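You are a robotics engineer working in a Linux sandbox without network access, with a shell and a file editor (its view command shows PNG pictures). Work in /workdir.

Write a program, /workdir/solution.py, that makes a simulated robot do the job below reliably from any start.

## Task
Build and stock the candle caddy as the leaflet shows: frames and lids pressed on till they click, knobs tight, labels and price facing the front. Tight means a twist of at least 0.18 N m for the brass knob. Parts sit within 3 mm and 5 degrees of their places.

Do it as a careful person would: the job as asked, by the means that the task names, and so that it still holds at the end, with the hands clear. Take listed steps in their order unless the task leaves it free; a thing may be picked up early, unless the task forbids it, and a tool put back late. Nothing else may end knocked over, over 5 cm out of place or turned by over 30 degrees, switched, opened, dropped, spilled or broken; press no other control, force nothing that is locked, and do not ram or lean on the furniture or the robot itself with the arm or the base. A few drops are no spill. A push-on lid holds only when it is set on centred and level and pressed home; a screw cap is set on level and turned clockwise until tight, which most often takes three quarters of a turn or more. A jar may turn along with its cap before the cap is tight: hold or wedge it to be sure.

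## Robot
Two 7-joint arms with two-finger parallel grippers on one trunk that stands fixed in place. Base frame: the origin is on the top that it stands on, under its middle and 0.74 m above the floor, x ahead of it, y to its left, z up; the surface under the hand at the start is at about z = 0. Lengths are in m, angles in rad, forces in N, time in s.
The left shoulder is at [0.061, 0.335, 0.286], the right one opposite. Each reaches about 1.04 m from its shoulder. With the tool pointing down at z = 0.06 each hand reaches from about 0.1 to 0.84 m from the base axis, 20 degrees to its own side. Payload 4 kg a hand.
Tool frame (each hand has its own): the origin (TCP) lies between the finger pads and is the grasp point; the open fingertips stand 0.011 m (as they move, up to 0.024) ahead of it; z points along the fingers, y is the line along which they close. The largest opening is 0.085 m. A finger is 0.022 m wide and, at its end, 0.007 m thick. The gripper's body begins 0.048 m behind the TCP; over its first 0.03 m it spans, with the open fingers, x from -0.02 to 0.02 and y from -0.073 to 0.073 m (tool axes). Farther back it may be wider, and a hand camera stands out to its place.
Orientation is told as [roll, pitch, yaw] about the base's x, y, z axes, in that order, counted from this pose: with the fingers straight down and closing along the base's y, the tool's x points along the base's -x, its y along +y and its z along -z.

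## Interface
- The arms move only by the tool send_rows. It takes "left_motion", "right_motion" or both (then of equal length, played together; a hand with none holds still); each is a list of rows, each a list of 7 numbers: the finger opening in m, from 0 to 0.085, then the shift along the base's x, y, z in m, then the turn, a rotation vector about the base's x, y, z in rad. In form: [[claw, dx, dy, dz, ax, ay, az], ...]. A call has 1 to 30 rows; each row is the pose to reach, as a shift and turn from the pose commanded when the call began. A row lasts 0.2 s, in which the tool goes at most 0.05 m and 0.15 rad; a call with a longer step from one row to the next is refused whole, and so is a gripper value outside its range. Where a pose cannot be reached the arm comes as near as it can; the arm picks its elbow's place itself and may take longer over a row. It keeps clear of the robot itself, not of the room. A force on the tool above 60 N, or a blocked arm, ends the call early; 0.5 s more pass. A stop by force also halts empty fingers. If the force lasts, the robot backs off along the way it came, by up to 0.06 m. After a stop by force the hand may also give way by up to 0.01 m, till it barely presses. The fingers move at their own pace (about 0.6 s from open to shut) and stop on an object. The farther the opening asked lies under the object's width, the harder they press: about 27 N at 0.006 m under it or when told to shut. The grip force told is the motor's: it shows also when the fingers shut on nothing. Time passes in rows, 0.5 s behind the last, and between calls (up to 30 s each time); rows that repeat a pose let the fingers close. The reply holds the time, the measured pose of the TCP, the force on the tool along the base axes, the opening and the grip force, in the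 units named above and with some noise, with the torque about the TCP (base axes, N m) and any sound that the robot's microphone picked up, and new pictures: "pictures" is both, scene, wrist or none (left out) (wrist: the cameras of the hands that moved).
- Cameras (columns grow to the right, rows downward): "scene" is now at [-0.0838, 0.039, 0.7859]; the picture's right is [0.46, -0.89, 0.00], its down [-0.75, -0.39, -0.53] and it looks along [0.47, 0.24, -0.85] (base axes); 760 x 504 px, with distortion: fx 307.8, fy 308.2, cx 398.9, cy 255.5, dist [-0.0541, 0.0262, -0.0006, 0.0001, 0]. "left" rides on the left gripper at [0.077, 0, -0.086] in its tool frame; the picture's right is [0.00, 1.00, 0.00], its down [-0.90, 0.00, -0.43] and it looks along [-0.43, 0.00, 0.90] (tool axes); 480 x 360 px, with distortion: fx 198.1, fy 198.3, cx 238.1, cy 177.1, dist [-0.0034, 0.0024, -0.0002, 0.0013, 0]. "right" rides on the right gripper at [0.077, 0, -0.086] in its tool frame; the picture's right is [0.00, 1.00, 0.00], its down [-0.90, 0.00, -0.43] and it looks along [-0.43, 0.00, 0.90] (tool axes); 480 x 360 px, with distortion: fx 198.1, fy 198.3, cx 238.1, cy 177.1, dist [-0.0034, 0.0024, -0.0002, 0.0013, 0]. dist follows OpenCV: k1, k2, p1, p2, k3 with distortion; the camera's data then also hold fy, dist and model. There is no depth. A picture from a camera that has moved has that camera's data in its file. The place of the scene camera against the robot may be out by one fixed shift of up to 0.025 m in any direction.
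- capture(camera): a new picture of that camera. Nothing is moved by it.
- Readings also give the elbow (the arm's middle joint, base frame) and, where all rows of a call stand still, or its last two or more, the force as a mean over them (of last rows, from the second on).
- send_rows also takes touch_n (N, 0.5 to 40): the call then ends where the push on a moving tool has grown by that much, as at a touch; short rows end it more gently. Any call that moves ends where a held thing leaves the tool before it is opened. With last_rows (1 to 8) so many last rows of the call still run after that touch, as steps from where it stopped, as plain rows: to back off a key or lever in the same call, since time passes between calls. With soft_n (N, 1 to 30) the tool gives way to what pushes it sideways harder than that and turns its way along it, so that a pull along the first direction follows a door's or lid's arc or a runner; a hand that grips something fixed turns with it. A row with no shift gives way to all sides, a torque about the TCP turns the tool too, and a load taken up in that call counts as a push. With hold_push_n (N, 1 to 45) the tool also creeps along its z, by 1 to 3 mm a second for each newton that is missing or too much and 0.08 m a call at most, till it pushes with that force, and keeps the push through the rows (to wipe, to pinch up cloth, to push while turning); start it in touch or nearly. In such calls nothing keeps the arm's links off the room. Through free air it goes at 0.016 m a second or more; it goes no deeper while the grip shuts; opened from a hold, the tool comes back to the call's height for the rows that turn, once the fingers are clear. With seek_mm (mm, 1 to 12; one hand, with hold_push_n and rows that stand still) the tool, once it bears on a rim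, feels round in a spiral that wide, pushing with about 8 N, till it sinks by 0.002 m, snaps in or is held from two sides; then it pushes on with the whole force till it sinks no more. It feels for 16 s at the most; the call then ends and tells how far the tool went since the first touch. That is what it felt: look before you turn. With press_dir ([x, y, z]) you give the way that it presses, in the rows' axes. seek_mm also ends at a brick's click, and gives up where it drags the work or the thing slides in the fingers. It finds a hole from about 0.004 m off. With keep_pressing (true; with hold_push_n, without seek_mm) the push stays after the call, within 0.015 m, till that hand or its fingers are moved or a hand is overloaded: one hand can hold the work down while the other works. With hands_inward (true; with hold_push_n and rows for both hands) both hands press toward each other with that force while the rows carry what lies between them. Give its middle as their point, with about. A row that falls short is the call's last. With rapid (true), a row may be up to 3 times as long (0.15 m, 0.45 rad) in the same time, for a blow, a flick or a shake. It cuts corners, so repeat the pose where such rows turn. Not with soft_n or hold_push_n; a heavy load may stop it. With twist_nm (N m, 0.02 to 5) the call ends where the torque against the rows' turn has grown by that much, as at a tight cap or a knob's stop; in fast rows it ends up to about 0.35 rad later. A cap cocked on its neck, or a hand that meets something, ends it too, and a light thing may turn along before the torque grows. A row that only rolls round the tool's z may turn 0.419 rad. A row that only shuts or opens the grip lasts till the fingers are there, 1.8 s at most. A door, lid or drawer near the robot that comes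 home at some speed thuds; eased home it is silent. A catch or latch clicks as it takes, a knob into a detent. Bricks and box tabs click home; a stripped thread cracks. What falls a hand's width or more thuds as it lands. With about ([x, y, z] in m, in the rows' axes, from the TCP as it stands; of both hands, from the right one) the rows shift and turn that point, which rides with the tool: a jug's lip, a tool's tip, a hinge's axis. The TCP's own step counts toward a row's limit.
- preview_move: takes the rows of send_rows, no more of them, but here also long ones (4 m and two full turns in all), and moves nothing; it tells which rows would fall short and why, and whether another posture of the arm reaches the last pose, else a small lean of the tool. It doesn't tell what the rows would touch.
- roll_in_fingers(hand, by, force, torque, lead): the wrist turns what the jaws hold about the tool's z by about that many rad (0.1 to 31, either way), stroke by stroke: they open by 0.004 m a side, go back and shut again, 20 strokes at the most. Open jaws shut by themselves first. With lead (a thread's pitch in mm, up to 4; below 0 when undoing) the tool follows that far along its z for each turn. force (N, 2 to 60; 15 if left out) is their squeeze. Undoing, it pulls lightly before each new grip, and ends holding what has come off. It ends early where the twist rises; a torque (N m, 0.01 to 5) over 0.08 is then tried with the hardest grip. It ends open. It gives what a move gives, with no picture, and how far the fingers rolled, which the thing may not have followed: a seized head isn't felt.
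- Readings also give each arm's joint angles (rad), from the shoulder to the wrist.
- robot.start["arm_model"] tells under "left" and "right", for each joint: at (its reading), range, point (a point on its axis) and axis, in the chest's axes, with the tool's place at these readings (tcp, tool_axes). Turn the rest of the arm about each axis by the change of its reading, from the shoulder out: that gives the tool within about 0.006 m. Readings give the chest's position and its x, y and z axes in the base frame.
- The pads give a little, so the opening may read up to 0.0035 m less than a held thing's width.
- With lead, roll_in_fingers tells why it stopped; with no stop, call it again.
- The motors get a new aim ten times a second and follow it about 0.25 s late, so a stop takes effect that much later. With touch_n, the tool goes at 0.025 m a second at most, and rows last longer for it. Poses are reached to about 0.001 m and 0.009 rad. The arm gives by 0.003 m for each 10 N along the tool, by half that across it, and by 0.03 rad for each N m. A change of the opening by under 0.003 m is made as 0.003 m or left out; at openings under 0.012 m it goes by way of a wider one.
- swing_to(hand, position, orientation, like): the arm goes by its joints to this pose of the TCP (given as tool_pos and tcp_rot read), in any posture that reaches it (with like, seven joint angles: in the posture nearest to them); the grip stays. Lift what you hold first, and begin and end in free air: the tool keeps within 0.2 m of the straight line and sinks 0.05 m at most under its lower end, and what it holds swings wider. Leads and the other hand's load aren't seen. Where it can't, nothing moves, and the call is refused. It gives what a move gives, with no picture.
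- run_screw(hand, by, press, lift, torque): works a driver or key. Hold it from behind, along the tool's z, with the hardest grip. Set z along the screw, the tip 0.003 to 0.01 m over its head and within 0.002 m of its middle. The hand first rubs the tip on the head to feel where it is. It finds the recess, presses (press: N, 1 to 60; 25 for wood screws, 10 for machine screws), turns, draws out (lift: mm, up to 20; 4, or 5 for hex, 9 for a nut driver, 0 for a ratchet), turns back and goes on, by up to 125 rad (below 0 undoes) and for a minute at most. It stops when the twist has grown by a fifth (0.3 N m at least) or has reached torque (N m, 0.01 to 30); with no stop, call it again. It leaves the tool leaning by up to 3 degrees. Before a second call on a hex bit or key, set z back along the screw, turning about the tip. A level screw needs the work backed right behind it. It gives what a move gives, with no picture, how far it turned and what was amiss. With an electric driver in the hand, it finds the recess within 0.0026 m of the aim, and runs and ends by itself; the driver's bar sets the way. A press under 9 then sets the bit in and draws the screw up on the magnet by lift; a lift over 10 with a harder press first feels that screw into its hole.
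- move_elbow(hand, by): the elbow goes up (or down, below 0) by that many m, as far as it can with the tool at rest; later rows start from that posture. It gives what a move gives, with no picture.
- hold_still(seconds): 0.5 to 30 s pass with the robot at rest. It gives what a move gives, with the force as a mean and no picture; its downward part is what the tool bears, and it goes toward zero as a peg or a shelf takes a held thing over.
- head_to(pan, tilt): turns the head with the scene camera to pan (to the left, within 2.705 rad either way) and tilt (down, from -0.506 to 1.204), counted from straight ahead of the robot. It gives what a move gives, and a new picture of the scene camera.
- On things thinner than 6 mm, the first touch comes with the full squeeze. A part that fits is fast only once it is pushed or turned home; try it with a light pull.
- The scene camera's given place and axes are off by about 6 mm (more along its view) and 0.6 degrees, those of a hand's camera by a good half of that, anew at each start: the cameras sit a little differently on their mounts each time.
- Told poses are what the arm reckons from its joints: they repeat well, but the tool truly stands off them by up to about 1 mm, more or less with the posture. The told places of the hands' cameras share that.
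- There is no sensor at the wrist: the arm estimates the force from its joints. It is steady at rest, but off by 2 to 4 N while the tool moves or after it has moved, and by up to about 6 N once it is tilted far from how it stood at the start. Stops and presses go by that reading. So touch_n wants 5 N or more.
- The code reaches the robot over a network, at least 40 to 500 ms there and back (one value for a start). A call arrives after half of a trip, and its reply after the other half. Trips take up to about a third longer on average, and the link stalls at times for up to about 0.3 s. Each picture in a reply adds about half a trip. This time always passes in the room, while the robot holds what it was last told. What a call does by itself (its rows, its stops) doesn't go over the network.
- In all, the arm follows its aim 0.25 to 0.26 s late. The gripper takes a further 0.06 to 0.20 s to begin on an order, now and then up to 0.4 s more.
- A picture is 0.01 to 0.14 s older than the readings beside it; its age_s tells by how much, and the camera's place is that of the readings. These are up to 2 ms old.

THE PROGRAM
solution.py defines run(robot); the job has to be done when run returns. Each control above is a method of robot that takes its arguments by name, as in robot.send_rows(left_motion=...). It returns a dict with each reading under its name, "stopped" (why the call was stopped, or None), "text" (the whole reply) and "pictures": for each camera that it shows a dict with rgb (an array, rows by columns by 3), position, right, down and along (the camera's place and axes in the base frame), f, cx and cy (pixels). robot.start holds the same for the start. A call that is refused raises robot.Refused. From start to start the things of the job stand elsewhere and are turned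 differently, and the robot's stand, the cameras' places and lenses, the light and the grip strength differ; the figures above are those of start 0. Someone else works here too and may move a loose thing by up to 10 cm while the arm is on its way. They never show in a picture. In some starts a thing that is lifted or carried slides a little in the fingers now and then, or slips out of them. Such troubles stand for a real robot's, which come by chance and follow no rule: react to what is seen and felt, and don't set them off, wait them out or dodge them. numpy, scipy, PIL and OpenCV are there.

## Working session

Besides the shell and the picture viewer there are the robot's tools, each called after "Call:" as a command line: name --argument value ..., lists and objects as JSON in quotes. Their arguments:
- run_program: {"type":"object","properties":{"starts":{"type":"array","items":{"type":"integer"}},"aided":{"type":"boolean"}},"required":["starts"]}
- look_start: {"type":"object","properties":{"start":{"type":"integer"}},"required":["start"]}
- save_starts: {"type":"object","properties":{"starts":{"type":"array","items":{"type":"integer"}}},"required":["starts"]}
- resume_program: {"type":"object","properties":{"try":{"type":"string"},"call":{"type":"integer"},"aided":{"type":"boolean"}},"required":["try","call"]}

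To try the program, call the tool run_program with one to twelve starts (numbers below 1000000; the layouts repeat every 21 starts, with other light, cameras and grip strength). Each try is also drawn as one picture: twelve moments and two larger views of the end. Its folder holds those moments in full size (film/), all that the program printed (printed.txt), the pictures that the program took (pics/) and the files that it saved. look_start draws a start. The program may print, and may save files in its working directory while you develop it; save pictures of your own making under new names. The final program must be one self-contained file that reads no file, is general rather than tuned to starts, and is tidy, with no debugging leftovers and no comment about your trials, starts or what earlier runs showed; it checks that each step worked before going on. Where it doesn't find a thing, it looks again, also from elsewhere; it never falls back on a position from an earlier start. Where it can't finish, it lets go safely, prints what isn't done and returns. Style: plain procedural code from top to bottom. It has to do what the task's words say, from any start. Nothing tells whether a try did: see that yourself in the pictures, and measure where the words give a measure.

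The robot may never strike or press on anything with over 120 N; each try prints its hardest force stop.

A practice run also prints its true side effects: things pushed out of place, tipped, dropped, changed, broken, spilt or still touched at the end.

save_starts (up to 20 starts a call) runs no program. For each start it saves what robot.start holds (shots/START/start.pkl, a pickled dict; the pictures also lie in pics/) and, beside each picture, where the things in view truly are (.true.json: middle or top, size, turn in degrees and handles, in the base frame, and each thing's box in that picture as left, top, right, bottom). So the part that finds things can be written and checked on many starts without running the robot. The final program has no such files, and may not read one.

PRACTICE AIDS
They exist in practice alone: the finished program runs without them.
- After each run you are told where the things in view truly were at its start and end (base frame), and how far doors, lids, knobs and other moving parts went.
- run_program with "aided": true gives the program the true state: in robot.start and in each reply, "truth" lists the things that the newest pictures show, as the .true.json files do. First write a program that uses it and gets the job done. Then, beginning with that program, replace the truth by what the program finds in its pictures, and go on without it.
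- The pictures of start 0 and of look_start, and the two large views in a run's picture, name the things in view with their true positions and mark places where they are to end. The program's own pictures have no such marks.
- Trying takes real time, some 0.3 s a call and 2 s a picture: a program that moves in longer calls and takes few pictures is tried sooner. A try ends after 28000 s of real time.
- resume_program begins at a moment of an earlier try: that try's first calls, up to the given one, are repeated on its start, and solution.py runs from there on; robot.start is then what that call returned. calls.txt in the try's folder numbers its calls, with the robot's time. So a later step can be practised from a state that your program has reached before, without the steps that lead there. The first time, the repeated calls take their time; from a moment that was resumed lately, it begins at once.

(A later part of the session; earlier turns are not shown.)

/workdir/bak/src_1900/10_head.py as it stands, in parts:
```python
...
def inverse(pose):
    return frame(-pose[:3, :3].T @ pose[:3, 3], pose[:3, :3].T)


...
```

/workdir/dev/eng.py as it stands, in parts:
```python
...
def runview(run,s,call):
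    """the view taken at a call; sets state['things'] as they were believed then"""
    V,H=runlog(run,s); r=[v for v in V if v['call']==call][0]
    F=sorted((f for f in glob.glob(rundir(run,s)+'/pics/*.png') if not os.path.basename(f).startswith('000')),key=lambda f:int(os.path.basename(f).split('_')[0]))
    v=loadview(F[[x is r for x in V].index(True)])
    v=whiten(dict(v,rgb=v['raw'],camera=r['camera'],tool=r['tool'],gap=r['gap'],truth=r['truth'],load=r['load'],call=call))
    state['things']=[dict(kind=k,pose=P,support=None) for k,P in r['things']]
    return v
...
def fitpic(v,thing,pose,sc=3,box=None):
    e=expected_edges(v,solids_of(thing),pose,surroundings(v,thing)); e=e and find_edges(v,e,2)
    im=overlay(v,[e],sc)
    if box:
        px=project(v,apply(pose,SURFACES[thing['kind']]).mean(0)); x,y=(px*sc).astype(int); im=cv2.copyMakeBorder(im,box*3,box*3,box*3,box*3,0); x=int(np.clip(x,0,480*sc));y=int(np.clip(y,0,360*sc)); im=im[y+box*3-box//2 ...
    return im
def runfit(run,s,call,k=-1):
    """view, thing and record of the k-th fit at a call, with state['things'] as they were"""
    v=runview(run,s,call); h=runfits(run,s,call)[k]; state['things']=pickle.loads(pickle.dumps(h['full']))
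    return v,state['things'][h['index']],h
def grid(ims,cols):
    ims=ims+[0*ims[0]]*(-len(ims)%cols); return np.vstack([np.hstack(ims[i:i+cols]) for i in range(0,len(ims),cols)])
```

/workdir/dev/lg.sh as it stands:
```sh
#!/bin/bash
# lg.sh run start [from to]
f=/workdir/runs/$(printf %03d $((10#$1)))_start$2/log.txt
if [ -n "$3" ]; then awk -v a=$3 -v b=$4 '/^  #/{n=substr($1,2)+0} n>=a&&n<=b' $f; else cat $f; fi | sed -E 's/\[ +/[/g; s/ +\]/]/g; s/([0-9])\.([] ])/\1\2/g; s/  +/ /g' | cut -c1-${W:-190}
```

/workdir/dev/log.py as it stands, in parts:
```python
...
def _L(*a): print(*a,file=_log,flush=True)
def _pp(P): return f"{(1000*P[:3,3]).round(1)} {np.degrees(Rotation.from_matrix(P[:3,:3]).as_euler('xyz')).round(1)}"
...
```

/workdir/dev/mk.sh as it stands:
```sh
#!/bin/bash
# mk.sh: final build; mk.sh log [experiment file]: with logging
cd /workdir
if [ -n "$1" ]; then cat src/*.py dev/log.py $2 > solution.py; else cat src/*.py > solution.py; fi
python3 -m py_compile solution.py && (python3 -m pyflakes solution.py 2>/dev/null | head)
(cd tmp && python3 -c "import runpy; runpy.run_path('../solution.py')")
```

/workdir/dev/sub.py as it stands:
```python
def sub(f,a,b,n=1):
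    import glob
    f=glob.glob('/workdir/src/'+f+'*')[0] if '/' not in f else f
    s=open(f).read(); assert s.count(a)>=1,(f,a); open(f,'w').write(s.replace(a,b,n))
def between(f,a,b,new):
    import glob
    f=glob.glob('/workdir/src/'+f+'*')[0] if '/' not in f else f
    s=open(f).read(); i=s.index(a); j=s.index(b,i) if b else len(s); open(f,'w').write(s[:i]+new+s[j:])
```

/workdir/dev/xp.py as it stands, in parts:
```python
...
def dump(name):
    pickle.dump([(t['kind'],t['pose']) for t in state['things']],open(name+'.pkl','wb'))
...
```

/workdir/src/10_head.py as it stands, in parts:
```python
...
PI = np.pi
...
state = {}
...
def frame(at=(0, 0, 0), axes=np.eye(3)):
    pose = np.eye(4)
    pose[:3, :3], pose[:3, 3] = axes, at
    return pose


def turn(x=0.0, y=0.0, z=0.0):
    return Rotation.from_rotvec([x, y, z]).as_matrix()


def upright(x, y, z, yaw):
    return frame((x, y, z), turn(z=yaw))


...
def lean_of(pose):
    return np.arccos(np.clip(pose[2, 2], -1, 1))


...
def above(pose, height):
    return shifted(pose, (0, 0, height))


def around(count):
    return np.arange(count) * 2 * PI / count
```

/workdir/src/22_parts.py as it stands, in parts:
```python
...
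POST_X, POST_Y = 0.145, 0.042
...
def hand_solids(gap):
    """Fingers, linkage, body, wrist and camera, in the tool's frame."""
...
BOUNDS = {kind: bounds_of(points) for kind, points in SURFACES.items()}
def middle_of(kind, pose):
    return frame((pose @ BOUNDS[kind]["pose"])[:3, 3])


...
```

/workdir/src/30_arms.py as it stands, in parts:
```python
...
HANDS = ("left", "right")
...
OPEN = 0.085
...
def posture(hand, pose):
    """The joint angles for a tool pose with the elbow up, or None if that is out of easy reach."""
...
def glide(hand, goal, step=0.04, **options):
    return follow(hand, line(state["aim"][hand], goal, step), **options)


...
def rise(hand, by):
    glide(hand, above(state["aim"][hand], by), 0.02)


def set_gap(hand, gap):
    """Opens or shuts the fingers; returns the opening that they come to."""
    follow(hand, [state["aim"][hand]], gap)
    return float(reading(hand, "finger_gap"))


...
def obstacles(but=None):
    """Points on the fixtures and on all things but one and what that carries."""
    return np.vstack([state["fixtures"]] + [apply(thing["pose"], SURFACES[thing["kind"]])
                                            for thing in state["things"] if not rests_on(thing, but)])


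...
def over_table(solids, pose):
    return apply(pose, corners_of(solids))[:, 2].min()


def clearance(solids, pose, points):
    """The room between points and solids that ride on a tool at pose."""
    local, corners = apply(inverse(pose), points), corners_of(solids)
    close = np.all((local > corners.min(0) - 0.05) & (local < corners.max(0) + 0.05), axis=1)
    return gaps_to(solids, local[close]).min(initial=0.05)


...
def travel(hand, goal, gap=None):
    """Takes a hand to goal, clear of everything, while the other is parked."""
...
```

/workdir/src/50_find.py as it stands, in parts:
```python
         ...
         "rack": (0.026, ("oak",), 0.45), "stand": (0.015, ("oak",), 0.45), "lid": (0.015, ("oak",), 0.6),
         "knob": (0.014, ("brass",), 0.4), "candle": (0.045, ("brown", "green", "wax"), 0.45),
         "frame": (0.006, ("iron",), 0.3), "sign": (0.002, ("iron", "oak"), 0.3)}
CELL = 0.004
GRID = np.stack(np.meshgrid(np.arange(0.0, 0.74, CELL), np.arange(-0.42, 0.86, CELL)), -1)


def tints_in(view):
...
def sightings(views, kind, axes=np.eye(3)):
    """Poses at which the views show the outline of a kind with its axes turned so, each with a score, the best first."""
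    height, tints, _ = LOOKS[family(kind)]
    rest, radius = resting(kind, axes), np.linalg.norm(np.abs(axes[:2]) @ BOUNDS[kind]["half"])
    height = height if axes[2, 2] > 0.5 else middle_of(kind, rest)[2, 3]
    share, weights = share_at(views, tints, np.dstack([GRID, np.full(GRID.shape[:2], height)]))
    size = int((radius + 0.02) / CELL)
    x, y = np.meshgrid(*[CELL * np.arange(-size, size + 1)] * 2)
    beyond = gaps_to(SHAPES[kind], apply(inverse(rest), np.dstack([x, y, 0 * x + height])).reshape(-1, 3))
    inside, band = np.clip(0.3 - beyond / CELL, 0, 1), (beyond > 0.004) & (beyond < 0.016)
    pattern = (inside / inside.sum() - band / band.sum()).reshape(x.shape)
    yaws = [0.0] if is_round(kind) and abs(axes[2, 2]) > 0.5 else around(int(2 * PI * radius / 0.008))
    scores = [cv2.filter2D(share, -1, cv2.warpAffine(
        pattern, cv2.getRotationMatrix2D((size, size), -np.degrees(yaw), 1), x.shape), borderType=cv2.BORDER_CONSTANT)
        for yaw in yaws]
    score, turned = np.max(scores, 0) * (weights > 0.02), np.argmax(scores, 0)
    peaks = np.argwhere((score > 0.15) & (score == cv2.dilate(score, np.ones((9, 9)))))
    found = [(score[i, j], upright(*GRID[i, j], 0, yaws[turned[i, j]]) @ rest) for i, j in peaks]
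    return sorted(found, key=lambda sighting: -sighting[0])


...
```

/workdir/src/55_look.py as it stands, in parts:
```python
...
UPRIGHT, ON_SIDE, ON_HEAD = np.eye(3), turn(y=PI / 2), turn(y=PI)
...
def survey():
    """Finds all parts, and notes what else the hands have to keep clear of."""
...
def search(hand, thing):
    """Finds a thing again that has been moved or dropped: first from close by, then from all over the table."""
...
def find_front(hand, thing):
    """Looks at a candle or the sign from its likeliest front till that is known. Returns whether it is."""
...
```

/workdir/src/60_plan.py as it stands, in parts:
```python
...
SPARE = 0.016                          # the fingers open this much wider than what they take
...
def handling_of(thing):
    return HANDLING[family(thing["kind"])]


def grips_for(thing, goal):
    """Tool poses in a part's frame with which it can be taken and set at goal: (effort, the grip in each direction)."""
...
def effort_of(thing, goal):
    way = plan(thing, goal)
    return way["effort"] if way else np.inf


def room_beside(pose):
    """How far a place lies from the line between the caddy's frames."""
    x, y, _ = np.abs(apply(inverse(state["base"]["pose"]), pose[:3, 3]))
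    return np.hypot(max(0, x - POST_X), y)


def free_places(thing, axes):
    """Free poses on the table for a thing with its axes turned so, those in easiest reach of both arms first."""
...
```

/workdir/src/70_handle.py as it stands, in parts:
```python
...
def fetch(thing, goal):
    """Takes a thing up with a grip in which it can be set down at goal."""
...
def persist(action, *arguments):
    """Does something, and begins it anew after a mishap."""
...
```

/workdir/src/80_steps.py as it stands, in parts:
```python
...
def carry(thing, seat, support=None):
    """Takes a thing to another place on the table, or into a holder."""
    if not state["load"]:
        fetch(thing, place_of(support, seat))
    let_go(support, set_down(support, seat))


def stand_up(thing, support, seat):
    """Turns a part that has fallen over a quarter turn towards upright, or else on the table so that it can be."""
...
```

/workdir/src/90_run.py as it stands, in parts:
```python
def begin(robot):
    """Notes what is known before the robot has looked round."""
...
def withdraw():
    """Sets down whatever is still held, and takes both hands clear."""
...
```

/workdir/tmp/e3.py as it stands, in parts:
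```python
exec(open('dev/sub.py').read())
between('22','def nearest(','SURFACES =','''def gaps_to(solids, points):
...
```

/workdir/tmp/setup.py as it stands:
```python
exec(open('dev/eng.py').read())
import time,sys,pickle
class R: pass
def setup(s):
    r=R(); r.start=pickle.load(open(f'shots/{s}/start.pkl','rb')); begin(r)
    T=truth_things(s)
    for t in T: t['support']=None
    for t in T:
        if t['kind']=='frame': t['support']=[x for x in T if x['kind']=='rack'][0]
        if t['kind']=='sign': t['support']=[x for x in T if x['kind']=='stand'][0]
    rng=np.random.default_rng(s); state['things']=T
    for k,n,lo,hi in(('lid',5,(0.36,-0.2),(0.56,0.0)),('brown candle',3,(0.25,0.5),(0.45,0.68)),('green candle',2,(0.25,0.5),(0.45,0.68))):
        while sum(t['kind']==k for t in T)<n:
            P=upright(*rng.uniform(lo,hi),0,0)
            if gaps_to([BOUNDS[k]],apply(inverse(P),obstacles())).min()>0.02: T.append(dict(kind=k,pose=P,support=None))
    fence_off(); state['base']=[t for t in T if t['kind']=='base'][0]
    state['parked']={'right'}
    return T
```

```bash
cd /workdir; python3 - <<'E'
exec(open('dev/sub.py').read())
sub('50','''np.max(scores, 0) * (weights > 0.02),''','''np.max(scores, 0) * (weights > 0.02) * TABLE_TOP,''')
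sub('50','''np.arange(-0.42, 0.86, CELL)), -1)
''','''np.arange(-0.42, 0.86, CELL)), -1)
TABLE_TOP = (np.linalg.norm(GRID, axis=2) > 0.08) & (GRID[..., 0] < 0.66)
''')
sub('50','''"wax"), 0.45)''','''"wax"), 0.43)''')
E
cat > dev/ex9.py <<'E'

def _topple(thing,axes):
    places=list(islice(free_places(thing,axes),40)); E=[effort_of(thing,p) for p in places]
    _L('TOPPLE',thing['kind'],min(E),_pp(places[np.argmin(E)]))
    carry(thing,places[np.argmin(E)])
def _experiment(robot):
    begin(robot); survey()
    state['base']=next(t for t in state['things'] if t['kind']=='base')
    for hand in HANDS[::-1]: persist(calibrate,hand,state['base'])
    K=lambda k,i=0:[t for t in state['things'] if t['kind']==k][i]
    for thing,turns,seat in PLAN(K):
        _os.makedirs('states',exist_ok=True)
        _pickle.dump(({k:v for k,v in state.items() if k not in('robot','readings')},[]),open(f"states/{_S['calls']}.pkl",'wb'))
        _L('=====',thing['kind'],_S['calls'])
        try:
            if thing['kind']=='sign': find_front('left',thing)
            for axes in turns: _topple(thing,axes)
            m=middle_of(thing['kind'],thing['pose']); _L('TOPPLED',_pp(thing['pose']))
            if thing['kind'] in('frame','sign'): thing['pose']=thing['holder'][0]['pose']@thing['holder'][1]; thing['support']=thing['holder'][0]
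            else: thing['pose']=upright(m[0,3]+0.03,m[1,3]-0.02,0,0)
            search('left',thing)
            for _ in range(3):
                if lean_of(thing['pose'])>0.3: stand_up(thing,state['base'],frame(seat))
            _L('RESULT',thing['kind'],_pp(thing['pose']))
        except Mishap as e:
            _L('FAILED',e)
            if state['load']:
                h=state['load']['hand']; state['load']=None; set_gap(h,OPEN); rise(h,0.05)
    withdraw()
PLAN=lambda K:[(K('knob'),[ON_SIDE],(0,0,0)),(K('brown candle'),[ON_SIDE],(0,0,0)),(K('lid'),[ON_SIDE],(0,0,0)),(K('sign'),[turn(x=-PI/2)],(0,-0.0576,0.008)),(K('frame'),[ON_SIDE],(-POST_X,0,0.012))]
E
dev/mk.sh log dev/ex9.py
cat > tmp/tip.py <<'E'
exec(open('tmp/setup.py').read())
for s in map(int,sys.argv[1:]):
    T=setup(s); K=lambda k,i=0:[t for t in state['things'] if t['kind']==k][i]
    for thing,axes in((K('knob'),ON_SIDE),(K('brown candle'),ON_SIDE),(K('lid'),ON_SIDE),(K('sign'),turn(x=-PI/2)),(K('sign'),turn(x=PI/2)),(K('frame'),ON_SIDE),(K('bar'),turn(x=PI/2))):
        t0=time.time(); places=list(islice(free_places(thing,axes),16)); E=np.array([effort_of(thing,p) for p in places])
        print(s,thing['kind'],E.round(1),f'{time.time()-t0:.0f}s',flush=True)
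E
python3 tmp/tip.py 0
```

```text
0 knob [2.3 inf inf 3.6 3.6 2.1 4.  inf inf inf 3.6 3.6 2.3 3.  2.  2.4] 5s
0 brown candle [3.  2.3 inf 3.7] 3s
0 lid [2.1 inf 2.9 inf 2.8 inf 2.  2.6 1.4 2.4 inf inf 3.  inf 2.6 inf] 5s
0 sign [inf inf inf inf inf inf inf inf inf inf] 1s
0 sign [inf inf inf inf inf inf inf inf inf inf] 1s
0 frame [] 1s
0 bar [inf inf] 1s
```

```bash
cd /workdir; python3 - <<'E'
exec(open('dev/sub.py').read())
between('60','''    places = [place for place in GRID''','def stopover','''    places = [place for place in GRID[::8, ::8].reshape(-1, 2) if room_beside(upright(*place, 0, 0)) > 0.125
              and cv2.pointPolygonTest(state["table"], tuple(place.tolist()), True) > 0.02]
    places.sort(key=lambda at: sum((np.linalg.norm(at - shoulder[:2]) - 0.45) ** 2 for shoulder in state["shoulder"].values()))
    for count, place in enumerate(places):
        poses = (upright(*place, 0, yaw) @ rest for yaw in around(12) * 5 + count)
        yield from islice((pose for pose in poses if clearance(box, pose, points) > 0.025), 2)


''')
E
cat > tmp/tip2.py <<'E'
exec(open('tmp/setup.py').read())
T=setup(0); K=lambda k,i=0:[t for t in state['things'] if t['kind']==k][i]
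thing=K('sign'); how=handling_of(thing); goal=next(free_places(thing,turn(x=-PI/2))); sol=hand_solids(how.width+SPARE); pts=obstacles(thing)
for e,grips in grips_for(thing,goal):
    for g in grips:
        a,b=thing['pose']@g,goal@g
        if max(a[2,2],b[2,2])<-0.4: print(round(e,2),np.degrees(np.arccos(-a[2,2])).round(),posture('left',a) is not None,round(1000*clearance(sol,a,pts),1),round(1000*over_table(sol,a),1),'|',posture('left',b) is not None,round(1000*clearance(sol,b,pts),1),round(1000*over_table(sol,b),1),g[:3,3].round(4))
E
python3 tmp/tip2.py; python3 tmp/tip.py 0
```

```text
1.6 53.0 False 2.7 18.9 | True -19.7 4.4 [-0.     -0.0201  0.0301]
1.17 45.0 False 5.8 23.0 | False -19.6 4.0 [-0.     -0.0196  0.0346]
1.6 37.0 False 10.6 28.2 | False -22.6 -5.4 [-0.     -0.0187  0.04  ]
1.6 37.0 False 10.6 28.2 | False -22.6 3.5 [-0.     -0.0187  0.04  ]
1.17 45.0 False 5.8 23.0 | False -19.6 4.0 [-0.     -0.0196  0.0346]
1.6 53.0 False 2.7 9.9 | True -19.7 4.4 [-0.     -0.0201  0.0301]
0 knob [inf 2.2 2.2 inf 2.2 2.9 inf 3.5 2.2 2.2 1.9 inf 3.5 inf 3.6 inf] 4s
0 brown candle [2.8 4.2 inf inf inf inf inf inf 3.  2.4 inf inf inf inf inf 2.8] 10s
0 lid [inf 1.4 1.8 inf 1.5 2.9 inf 2.9 2.8 2.9 1.9 2.1 inf 2.9 2.8 inf] 6s
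0 sign [inf inf inf inf inf inf inf inf inf inf inf inf inf inf inf inf] 1s
0 sign [inf inf inf inf inf inf inf inf inf inf inf inf inf inf inf inf] 2s
0 frame [] 2s
0 bar [inf inf inf inf inf inf inf inf inf inf inf inf inf inf inf inf] 1s
```

```bash
cd /workdir; python3 - <<'E'
exec(open('dev/sub.py').read())
sub('dev/ex9.py','''            for axes in turns: _topple(thing,axes)
''','''            for axes in turns:
                if isinstance(axes,float): _drop(thing,axes)
                else: _topple(thing,axes)
''')
sub('dev/ex9.py','def _experiment','''def _drop(thing,tilt):
    places=list(islice(free_places(thing,UPRIGHT),40)); places=[p for p in places if clearance([BOUNDS[thing['kind']]],p,obstacles(thing))>0.04] or places
    E=[effort_of(thing,p) for p in places]; place=places[np.argmin(E)]
    fetch(thing,place); L=state['load']; h=L['hand']
    goal=above(place@L['spin']@frame(axes=turn(x=tilt)),0.012)
    travel(h,above(goal@inverse(L['held']),0.03)); glide(h,goal@inverse(L['held']))
    state['load']=None; set_gap(h,OPEN); rise(h,0.08)
def _experiment''')
sub('dev/ex9.py',"(K('sign'),[turn(x=-PI/2)],(0,-0.0576,0.008)),(K('frame'),[ON_SIDE],(-POST_X,0,0.012))]","(K('sign'),[-0.5],(0,-0.0576,0.008))]")
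E
dev/mk.sh log dev/ex9.py
```

```text
(no output)
```

Call:
run_program --starts '[0]' --aided true

```text
start 0: the program ran to its end; ended at 466 s after 220 calls; force stops 0; side effects: none; picture: runs/026_start0/film.png
truly, at the start (base frame, m): caddy base middle [0.374, 0.226, 0.018], turned 86.0 degrees; upper tier middle [0.513, 0.259, 0.014], turned 91.0 degrees; wooden handle bar middle [0.18, 0.222, 0.008], turned -94.0 degrees; small brown candle middle [0.438, 0.478, 0.031], turned 98.0 degrees; small green candle middle [0.421, 0.565, 0.031], turned 43.0 degrees; small brown candle middle [0.344, 0.687, 0.031], turned 103.0 degrees; small green candle middle [0.281, 0.519, 0.031], turned 104.0 degrees; small brown candle middle [0.243, 0.618, 0.031], turned 174.0 degrees; chalk price sign middle [0.553, 0.686, 0.023], turned 111.0 degrees; end frame middle [0.278, -0.141, 0.131], turned 82.0 degrees; brass knob middle [0.571, 0.471, 0.012], turned 115.0 degrees; end frame middle [0.29, -0.052, 0.131], turned 82.0 degrees; brass knob middle [0.544, 0.552, 0.012], turned 101.0 degrees; small candle lid middle [0.564, 0.027, 0.009], turned 107.0 degrees; small candle lid middle [0.528, -0.05, 0.009], turned 111.0 degrees; small candle lid middle [0.563, -0.187, 0.009], turned 86.0 degrees
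truly, at the end (base frame, m): caddy base middle [0.374, 0.226, 0.018], turned 86.0 degrees; upper tier middle [0.513, 0.259, 0.014], turned 91.0 degrees; wooden handle bar middle [0.18, 0.222, 0.008], turned -94.0 degrees; small brown candle middle [0.438, 0.478, 0.031], turned 98.0 degrees; small green candle middle [0.421, 0.565, 0.031], turned 43.0 degrees; small brown candle middle [0.473, -0.01, 0.024], turned -17.0 degrees; small green candle middle [0.281, 0.519, 0.031], turned 104.0 degrees; small brown candle middle [0.243, 0.618, 0.031], turned 174.0 degrees; chalk price sign middle [0.553, 0.686, 0.023], turned 111.0 degrees; end frame middle [0.278, -0.141, 0.131], turned 82.0 degrees; brass knob middle [0.571, 0.471, 0.012], turned 115.0 degrees; end frame middle [0.29, -0.052, 0.131], turned 82.0 degrees; brass knob middle [0.571, 0.604, 0.012], turned 127.0 degrees; small candle lid middle [0.564, 0.027, 0.009], turned 107.0 degrees; small candle lid middle [0.528, -0.05, 0.009], turned 111.0 degrees; small candle lid middle [0.545, -0.164, 0.009], turned 78.0 degrees
solution.py:1795: UserWarning: Gimbal lock detected. Setting third angle to zero since it is not possible to uniquely determine all angles.
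  else: _topple(thing,axes)
solution.py:1677: UserWarning: Gimbal lock detected. Setting third angle to zero since it is not possible to uniquely determine all angles.
  inner=_G[name]; _G[name]=lambda *a,**k: f(inner,*a,**k)
```

```bash
cd /workdir; dev/lg.sh 26 0 | awk '/=====/{p=1} p' | grep -v "plan " | cut -c1-175 | head -150
```

```text
===== knob 68
TOPPLE knob 1.7365417505566803 [503.5 -140.5 12.5] [-45 90 0]
 - fetch
 #69 t151 l 19 p[545.6 536.3 95.3] F[1 1 -2] gap41.6 sw73 q7 1.01
 fit@71 knob NONE q0.50 n17 x17 moved [5.3 3.5 0] [0 -0 0] at [569.3 471.5 0] ERR -1.7 0.5 0.0 yaw 0.0 tilt 0
 fit@71 knob q1.00 n62 x4 moved [3.2 4.5 -0] [-0 0 -0] at [543.2 552.5 -0] ERR -0.8 0.5 -0.0 yaw 0.0 tilt 0
 #72 t156 l 5 {'touch_n': 6} p[549 540 25.2] F[2 1 -2] gap41.6 sw75 q7 0.95
 #73 t157 l 1 p[549.1 540 25.4] F[2 1 -2] gap41.6 sw76 q7 0.94
 #74 t158 l 1 p[549.1 540 25.3] F[3 1 -3] gap0.0 sw76 q7 0.94
 #75 t160 l 1 p[549.1 540 25.2] F[3 1 -3] gap42.0 sw76 q7 0.94
 #76 t161 l 4 p[548.7 539.6 95.7] F[2 0 -1] gap41.6 sw70 q7 1.01
!!! MISHAP ('the fingers have missed the knob',) call 76 fetch < carry
FAILED the fingers have missed the knob
===== brown candle 76
TOPPLE brown candle 2.4239454119651658 [491.4 57.1 23.4] [111.4 90 0]
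 - fetch
 #77 t179 l 21 p[395.1 584.7 139] F[-0 -1 2] gap62.8 sw99 q7 0.18
 #78 t184 l 20 p[333.4 680.9 108.1] F[-2 -0 -1] gap62.8 sw193 q7 -0.57
 fit@80 brown candle q0.91 n74 x17 moved [3.4 7.1 -0] [0 0 0] at [343.4 687.1 -0] ERR -0.6 0.1 -0.0 yaw -103.0 tilt 0
 #81 t189 l 5 {'touch_n': 6} p[336.7 687.4 48.1] F[-2 -0 -0] gap62.8 sw199 q7 -0.45
 #82 t191 l 1 p[336.7 687.4 48.3] F[-2 -0 -0] gap46.8 sw199 q7 -0.45
 fit@84 brown candle q0.95 n40 x1 moved [9.6 0.9 0] [-0 -0 -0] at [353 688.1 0] ERR 9.0 1.1 0.0 yaw -103.0 tilt 0
 #85 t193 l 3 p[337 687.5 109.1] F[-2 -0 -3] gap46.8 sw191 q7 -0.59
 - set_down
 #86 t195 l move_elbow {'by': 0.2} p[336.4 688.3 108.7] F[-2 -1 -3] gap46.8 sw35 q7 -0.70
 TEXT ['left hand out of reach, approached as far as the arm can: row 1']
 #87 t200 l 21 p[509.7 80.6 168.3] F[2 1 -4] gap46.8 sw49 q7 -2.21
 #88 t202 l 5 p[472.5 12.1 79] F[-0 0 -5] gap46.8 sw48 q7 -2.31
 fit@90 brown candle HELD q0.93 n39 x5 moved [-0.5 -0.3 0.4] [1 1 -4] at [490.2 56.8 62.4] ERR 11.2 28.8 18.4 yaw -90.3 tilt 90
 front@90 False turned 0.0 off camera -174 ERR 11.2 28.8 18.4 yaw -6.3 tilt 90
 #91 t205 l 3 {'touch_n': 6} p[473 13.2 50.7] F[0 0 -4] gap46.8 sw48 q7 -2.33
 #92 t206 l 1 p[473.6 12.2 53] F[0 0 -4] gap46.8 sw48 q7 -2.33
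 #93 t209 l 14 {'touch_n': 6} p[473.5 12.9 31.7] F[0 -1 -3] gap46.8 sw48 q7 -2.35
 #94 t210 l 3 p[473.6 13.3 80.3] F[1 -1 -5] gap46.8 sw49 q7 -2.30
 fit@96 brown candle HELD q0.91 n39 x5 moved [0.1 -0 0.2] [0 2 0] at [491.3 57.2 63] ERR 11.3 29.2 18.0 yaw -90.3 tilt 90
 front@96 False turned -0.1 off camera -174 ERR 11.3 29.2 18.0 yaw -6.3 tilt 90
 #97 t213 l 3 {'touch_n': 6} p[473.5 13 53.2] F[0 0 -4] gap46.8 sw47 q7 -2.33
 #98 t217 l 14 {'touch_n': 6} p[473.7 12.9 32.4] F[1 0 -4] gap46.8 sw47 q7 -2.35
 #99 t218 l 3 p[473.3 12.6 80.2] F[1 -0 -4] gap46.8 sw47 q7 -2.31
 fit@101 brown candle HELD q0.88 n38 x5 moved [0 0.1 -0.2] [0 0 2] at [491.2 57 63.6] ERR 11.2 29.0 18.6 yaw -89.9 tilt 90
 front@101 False turned -0.1 off camera -172 ERR 11.2 29.0 18.6 yaw -7.9 tilt 90
 #102 t221 l 3 {'touch_n': 6} p[474.2 12.9 51.9] F[0 0 -5] gap46.8 sw48 q7 -2.33
 #103 t222 l 1 p[473.1 12.7 51.5] F[0 0 -4] gap46.8 sw48 q7 -2.33
 #104 t226 l 14 {'touch_n': 6} p[473.9 12.6 30.7] F[1 -0 -4] gap46.8 sw48 q7 -2.35
 #105 t227 l 3 p[473.3 12.3 79.3] F[0 -0 -5] gap46.8 sw50 q7 -2.30
 fit@107 brown candle HELD q0.91 n39 x5 moved [-0.1 -0.1 -0.1] [0 -0 -1] at [491.4 56.5 62.2] ERR 11.4 28.5 18.2 yaw -89.9 tilt 90
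 front@107 False turned -0.0 off camera -172 ERR 11.4 28.5 18.2 yaw -7.9 tilt 90
 #108 t230 l 3 {'touch_n': 6} p[474.5 11.7 53.3] F[1 -1 -4] gap46.8 sw47 q7 -2.33
 #109 t231 l 1 p[474.2 12.9 52.4] F[1 -0 -4] gap46.8 sw47 q7 -2.33
 #110 t234 l 14 {'touch_n': 6} p[474.2 13.1 31.4] F[-1 0 -4] gap46.8 sw47 q7 -2.35
 #111 t235 l 3 p[473.7 13.5 81.1] F[2 0 -4] gap46.8 sw48 q7 -2.31
 fit@113 brown candle HELD q0.93 n39 x5 moved [-0.4 0.1 0.5] [-0 -1 1] at [492 57.2 63.8] ERR 12.0 29.2 17.8 yaw -90.0 tilt 90
 front@113 False turned 0.1 off camera -174 ERR 12.0 29.2 17.8 yaw -6.0 tilt 90
 #114 t238 l 3 {'touch_n': 6} p[473.2 13.2 54.3] F[0 0 -3] gap46.8 sw49 q7 -2.33
 #115 t239 l 1 p[473.1 13.4 54.2] F[0 0 -3] gap46.8 sw48 q7 -2.34
 #116 t243 l 14 {'touch_n': 6} p[473 13.5 33] F[1 -0 -3] gap46.8 sw49 q7 -2.35
 #117 t244 l 3 p[472.8 14 81.6] F[0 0 -5] gap46.8 sw50 q7 -2.31
 fit@119 brown candle HELD q0.93 n39 x5 moved [0 -0.1 -0.2] [0 2 -1] at [490.8 57.9 64.8] ERR 11.8 28.9 17.8 yaw -90.1 tilt 90
 front@119 False turned -0.5 off camera -174 ERR 11.8 28.9 17.8 yaw -6.1 tilt 90
 #120 t247 l 3 {'touch_n': 6} p[472.4 13.3 52.8] F[0 -0 -3] gap46.8 sw46 q7 -2.33
 #121 t251 l 14 {'touch_n': 6} p[472.4 13.5 32.1] F[-0 0 -4] gap46.8 sw47 q7 -2.35
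 #122 t252 l 3 p[472.5 13.6 80.3] F[1 0 -5] gap46.8 sw48 q7 -2.31
 fit@124 brown candle HELD q0.91 n39 x5 moved [0.4 0 0] [-0 -0 0] at [490.9 57.7 63] ERR 11.9 28.7 18.0 yaw -89.9 tilt 90
 front@124 False turned 0.1 off camera -174 ERR 11.9 28.7 18.0 yaw -5.9 tilt 90
 #125 t255 l 3 {'touch_n': 6} p[475.3 11.7 51.2] F[1 1 -3] gap46.8 sw48 q7 -2.33
 #126 t256 l 1 p[474.6 12.7 52.2] F[0 1 -3] gap46.8 sw48 q7 -2.33
 #127 t259 l 14 {'touch_n': 6} p[474.4 12.8 30.2] F[1 -0 -3] gap46.8 sw49 q7 -2.34
 #128 t260 l 3 p[473.8 12.8 79.5] F[1 1 -4] gap46.8 sw49 q7 -2.30
 fit@130 brown candle HELD q0.93 n39 x5 moved [0 -0.1 -0.1] [1 -1 -1] at [492 56.9 62.2] ERR 12.0 28.9 18.2 yaw -89.9 tilt 90
 front@130 False turned 0.2 off camera -172 ERR 12.0 28.9 18.2 yaw -7.9 tilt 90
 #131 t264 l 3 {'touch_n': 6} p[474.4 12.1 53] F[-0 1 -3] gap46.8 sw46 q7 -2.34
 #132 t267 l 14 {'touch_n': 6} p[474.4 12.1 32.1] F[0 0 -3] gap46.8 sw46 q7 -2.36
 #133 t268 l 3 p[474.1 12.2 81.8] F[1 -0 -5] gap46.8 sw47 q7 -2.31
 fit@135 brown candle HELD q0.91 n39 x5 moved [0.1 -0 -0] [0 1 -0] at [492.3 56.5 65.6] ERR 11.3 29.5 17.6 yaw -90.1 tilt 90
 front@135 False turned -0.4 off camera -176 ERR 11.3 29.5 17.6 yaw -4.1 tilt 90
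 #136 t271 l 3 {'touch_n': 6} p[471.6 13.6 53.1] F[-0 0 -4] gap46.8 sw48 q7 -2.34
 #137 t272 l 1 p[472.1 12.9 54.2] F[-0 0 -5] gap46.8 sw47 q7 -2.34
 #138 t276 l 14 {'touch_n': 6} p[471.8 12.7 32.5] F[0 1 -4] gap46.8 sw48 q7 -2.36
 #139 t277 l 3 p[472.4 12.9 82.7] F[0 -0 -4] gap46.8 sw49 q7 -2.31
 fit@141 brown candle HELD q0.93 n39 x5 moved [-0.2 0.1 0.8] [-1 -2 2] at [490.3 57.1 64.5] ERR 11.3 29.1 17.5 yaw -89.1 tilt 90
 front@141 False turned -0.1 off camera -176 ERR 11.3 29.1 17.5 yaw -3.1 tilt 90
 #142 t280 l 3 {'touch_n': 6} p[472 14 50.9] F[2 -1 -4] gap46.8 sw50 q7 -2.34
 #143 t284 l 14 {'touch_n': 6} p[471.7 13.3 30.1] F[1 -1 -3] gap46.8 sw50 q7 -2.36
 #144 t285 l 3 p[471.7 13.7 79.4] F[-0 -0 -5] gap46.8 sw47 q7 -2.33
!!! MISHAP ('the brown candle does not go into its place',) call 144 set_down < carry
FAILED the brown candle does not go into its place
 #145 t286 l 1 p[471.6 13.7 79.5] F[0 -1 -4] gap85.2 sw47 q7 -2.33
 #146 t287 l 3 p[471.8 13.3 129.8] F[1 0 -4] gap85.2 sw47 q7 -2.27
===== lid 146
TOPPLE lid 1.3052374708549692 [541.1 -172 24.5] [-69.9 90 0]
 - fetch
 #147 t304 l 10 p[544.5 -188.5 92.8] F[-1 -0 -2] gap65.2 sw21 q7 -1.82
 fit@149 lid q1.00 n61 x1 moved [6.4 -2.4 -0] [-0 0 0] at [562.4 -186.4 -0] ERR -0.6 0.6 -0.0 yaw 0.0 tilt 0
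 #150 t309 l 5 {'touch_n': 6} p[550.9 -190.8 22.8] F[-1 0 -2] gap65.2 sw24 q7 -1.88
 #151 t311 l 1 p[550.9 -190.8 22.9] F[-1 0 -2] gap48.8 sw24 q7 -1.88
 fit@153 lid q0.98 n65 x1 moved [0 0.2 -0] [-0 0 0] at [562.4 -186.2 -0] ERR -0.6 0.8 -0.0 yaw 0.0 tilt 0
 #154 t314 l 4 p[551.7 -190.6 91.9] F[-1 0 -4] gap48.8 sw23 q7 -1.80
 - set_down
 #155 t318 l 21 p[430.7 -33.8 213] F[-1 -1 0] gap48.8 sw-43 q7 -1.12
 #156 t320 l 6 p[548.7 -150.3 71.8] F[-1 -2 1] gap48.8 sw-37 q7 -1.23
 fit@158 lid HELD q1.00 n67 x1 moved [-1 -0.2 -0.6] [2 -22 2] at [540 -172.9 59.7] ERR -3.0 -7.9 33.7 yaw 0.0 tilt 90
 #159 t323 l 3 {'touch_n': 6} p[548.7 -149.5 46.4] F[-1 0 2] gap48.8 sw-36 q7 -1.20
 #160 t326 l 14 {'touch_n': 6} p[549.4 -149.8 37.7] F[-1 0 2] gap48.8 sw-36 q7 -1.20 STOP the force on the tool changed by as much as w
 - let_go
 #161 t327 l 1 p[549.4 -149.7 37.6] F[-1 0 1] gap64.4 sw-36 q7 -1.20
 #162 t328 l 4 p[548.6 -149.6 107] F[-1 -1 1] gap64.4 sw-32 q7 -1.29
TOPPLED [541.1 -172 24.5] [-90 67.5 -20.1]
 - search
 #163 t333 l 21 p[422.9 -41.7 314.7] F[-1 -0 -1] gap64.4 sw-31 q7 -0.83
 #164 t335 l 8 p[548.3 -174.2 314.4] F[-1 0 -0] gap64.4 sw-27 q7 -0.54
 fit@166 lid NONE q0.00 n0 x17 moved [0 0 0] [0 0 0] at [574 -184 0] ERR 37.0 -23.0 11.0 yaw 0.0 tilt 90
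 - examine lid 1 [538.6 -147.9 24.5] [108 90 0]
 #167 t340 l 14 p[534.1 -155.1 144.9] F[-1 -0 -2] gap64.4 sw-27 q7 -0.47
 #170 t345 l 18 p[536 -121.7 140.3] F[-0 -1 -1] gap64.4 sw-11 q7 -2.10
 #173 t352 l 21 p[421 -43.6 230.5] F[-0 1 -1] gap64.4 sw-60 q7 -0.57
 #174 t356 l 21 p[489.5 -156.2 158.4] F[-0 0 -2] gap64.4 sw-77 q7 1.12
 #175 t357 l 1 p[511.1 -180.6 140.5] F[-0 0 -2] gap64.4 sw-56 q7 1.22
 examined@177 (1, 0) q0.99 n136 -> [534.1 -168.7 24.5] [-70.5 90 0] 18s
 TRUE middle err [-0 0.3 0.5] tilt 90 yaw 160.0
 - stand_up
 - fetch
 #178 t382 l 11 p[541.4 -146.9 106.9] F[-1 -1 1] gap64.4 sw-173 q7 1.23
 fit@180 lid q0.98 n45 x1 moved [-0 -0.3 0.7] [5 -0 -0] at [534.6 -168.2 24.5] ERR -2.4 -7.2 35.5 yaw 0.0 tilt 90
 #181 t386 l 5 {'touch_n': 6} p[541.7 -145.9 35.8] F[-1 -1 0] gap64.4 sw-174 q7 1.30
 #182 t388 l 1 p[541.7 -145.8 36.2] F[-1 -0 1] gap47.2 sw-174 q7 1.30
 fit@184 lid q0.90 n43 x5 moved [-0 -0.2 0] [15 -0 -0] at [534.8 -168.2 24.5] ERR -2.2 -7.2 35.5 yaw 0.0 tilt 90
 #185 t391 l 4 p[542.3 -146.1 106.7] F[-1 -1 2] gap47.2 sw-173 q7 1.23
 - set_down
 #186 t394 l move_elbow {'by': 0.2} p[541.9 -146.6 106.4] F[-0 -1 0] gap47.2 sw-18 q7 1.94
 TEXT ['left hand out of reach, approached as far as the arm can: row 1']
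 #187 t398 l 17 p[532.9 -169.1 58.9] F[-0 2 -2] gap47.2 sw76 q7 1.38
 fit@189 lid HELD q0.60 n29 x5 moved [-1.3 -0.3 -4.8] [13 -54 0] at [544.6 -163.3 40.3] ERR 0.6 -0.3 5.3 yaw 0.0 tilt 0
 #190 t401 l 3 {'touch_n': 6} p[532.9 -168.9 29.1] F[-1 -0 -1] gap47.2 sw70 q7 1.40
 #191 t403 l 14 {'touch_n': 6} p[533.1 -169.4 24.6] F[-1 -1 -0] gap47.2 sw74 q7 1.40 STOP the force on the tool changed by as much as w
 #192 t404 l 2 p[532.8 -169 54.6] F[-0 -0 -3] gap47.2 sw73 q7 1.43
 fit@194 lid HELD q0.69 n33 x5 moved [1.1 1.2 4.4] [-8 19 -0] at [542 -163.6 30.4] ERR 0.0 -0.6 2.4 yaw 0.0 tilt 3
 #195 t407 l 3 {'touch_n': 6} p[533.7 -169 33.3] F[-1 -0 -3] gap47.2 sw75 q7 1.40
 #196 t408 l 1 p[534.4 -169.7 33.7] F[-1 -0 -3] gap47.2 sw74 q7 1.39
 #197 t410 l 14 {'touch_n': 6} p[534.4 -169.5 24] F[-1 0 -1] gap47.2 sw74 q7 1.38 STOP the force on the tool changed by as much as w
 - let_go
 #198 t411 l 1 p[534.4 -169.4 24] F[-1 1 -2] gap64.4 sw74 q7 1.38
 #199 t412 l 4 p[534 -170 93.6] F[-1 1 -3] gap64.4 sw71 q7 1.44
 - search
 #200 t417 l 21 p[433.3 -32.1 374.8] F[-1 -0 -1] gap64.4 sw68 q7 1.23
 #201 t420 l 6 p[543.4 -136.8 315.6] F[-1 -0 -0] gap64.4 sw57 q7 1.10
 fit@203 lid q1.00 n29 x1 moved [0 -0 -0] [-0 0 0] at [544 -164 -0] ERR -1.0 -0.0 -0.0 yaw 0.0 tilt 0
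 - examine lid 4 [544 -164 -0] [-0 0 32.4]
 #204 t424 l 14 p[543.3 -162.4 130] F[-1 -0 -1] gap64.4 sw54 q7 0.96
 #207 t430 l 17 p[542.6 -164.2 129.7] F[-1 -0 -0] gap64.4 sw70 q7 -0.95
 #210 t437 l 21 p[419.9 -45.1 249.3] F[0 -0 -1] gap64.4 sw72 q7 0.79
```

```bash
cd /workdir; dev/lg.sh 26 0 210 230 | grep -v "plan " | cut -c1-175; cat > tmp/a.py <<'E'
exec(open('dev/eng.py').read())
ims=[]
for c in (84,90,189):
    v,t,h=runfit(26,0,c); ims.append(fitpic(v,t,h['result'],3,420))
for c in (169,172,176+1):
    v=runview(26,0,c); ims.append(cv2.resize((255*np.clip(v['rgb']*0.9,0,1)**0.8).astype(np.uint8)[:,:,::-1],(420,315)))
ims[3:]=[cv2.copyMakeBorder(i,0,105,0,0,0) for i in ims[3:]]
cv2.imwrite('tmp/a.png',grid(ims,3))
E
python3 tmp/a.py
```

```text
 #210 t437 l 21 p[419.9 -45.1 249.3] F[0 -0 -1] gap64.4 sw72 q7 0.79
 #211 t442 l 21 p[473.9 -110.8 174.1] F[-1 0 0] gap64.4 sw10 q7 2.62
 #212 t443 l 2 p[512.5 -150.7 123.9] F[-2 -0 -1] gap64.4 sw13 q7 2.63
 examined@214 (0, 0) q0.98 n194 | (2, 0) q0.47 n62 | (1, 0) q0.23 n35 -> [543.9 -163.3 -0] [0 0 32.4] 19s
 TRUE middle err [-1.1 0.7 -0.5] tilt 0 yaw 78.0
RESULT lid [543.9 -163.3 -0] [0 0 32.4]
===== sign 214
 - find_front
 #215 t455 l 21 p[693 362.5 150.9] F[-0 -1 -0] gap64.4 sw70 q7 1.33
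 #216 t458 l 13 p[564 686.5 151] F[0 -0 -0] gap64.4 sw75 q7 0.46
 fit@218 sign q0.85 n88 x17 moved [3.7 -5.6 -0] [0 0 -87] at [551.4 685.9 6] ERR -1.6 -0.1 -0.0 yaw 0.5 tilt 0
 front@218 True turned 0.0 off camera 1 ERR -1.6 -0.1 -0.0 yaw 0.5 tilt 0
 - fetch
!!! MISHAP ('the sign cannot be taken as it stands',) call 218 fetch
FAILED the sign cannot be taken as it stands
 - withdraw
 #219 t463 l 9 p[426.3 589.5 379.7] F[-1 -1 0] gap64.4 sw97 q7 0.56
 #220 t466 l swing_to p[254.4 632.5 660] F[0 0 -3] gap64.4 sw-8 q7 -0.00
END calls 220 t466 real 364 cpu 89
```

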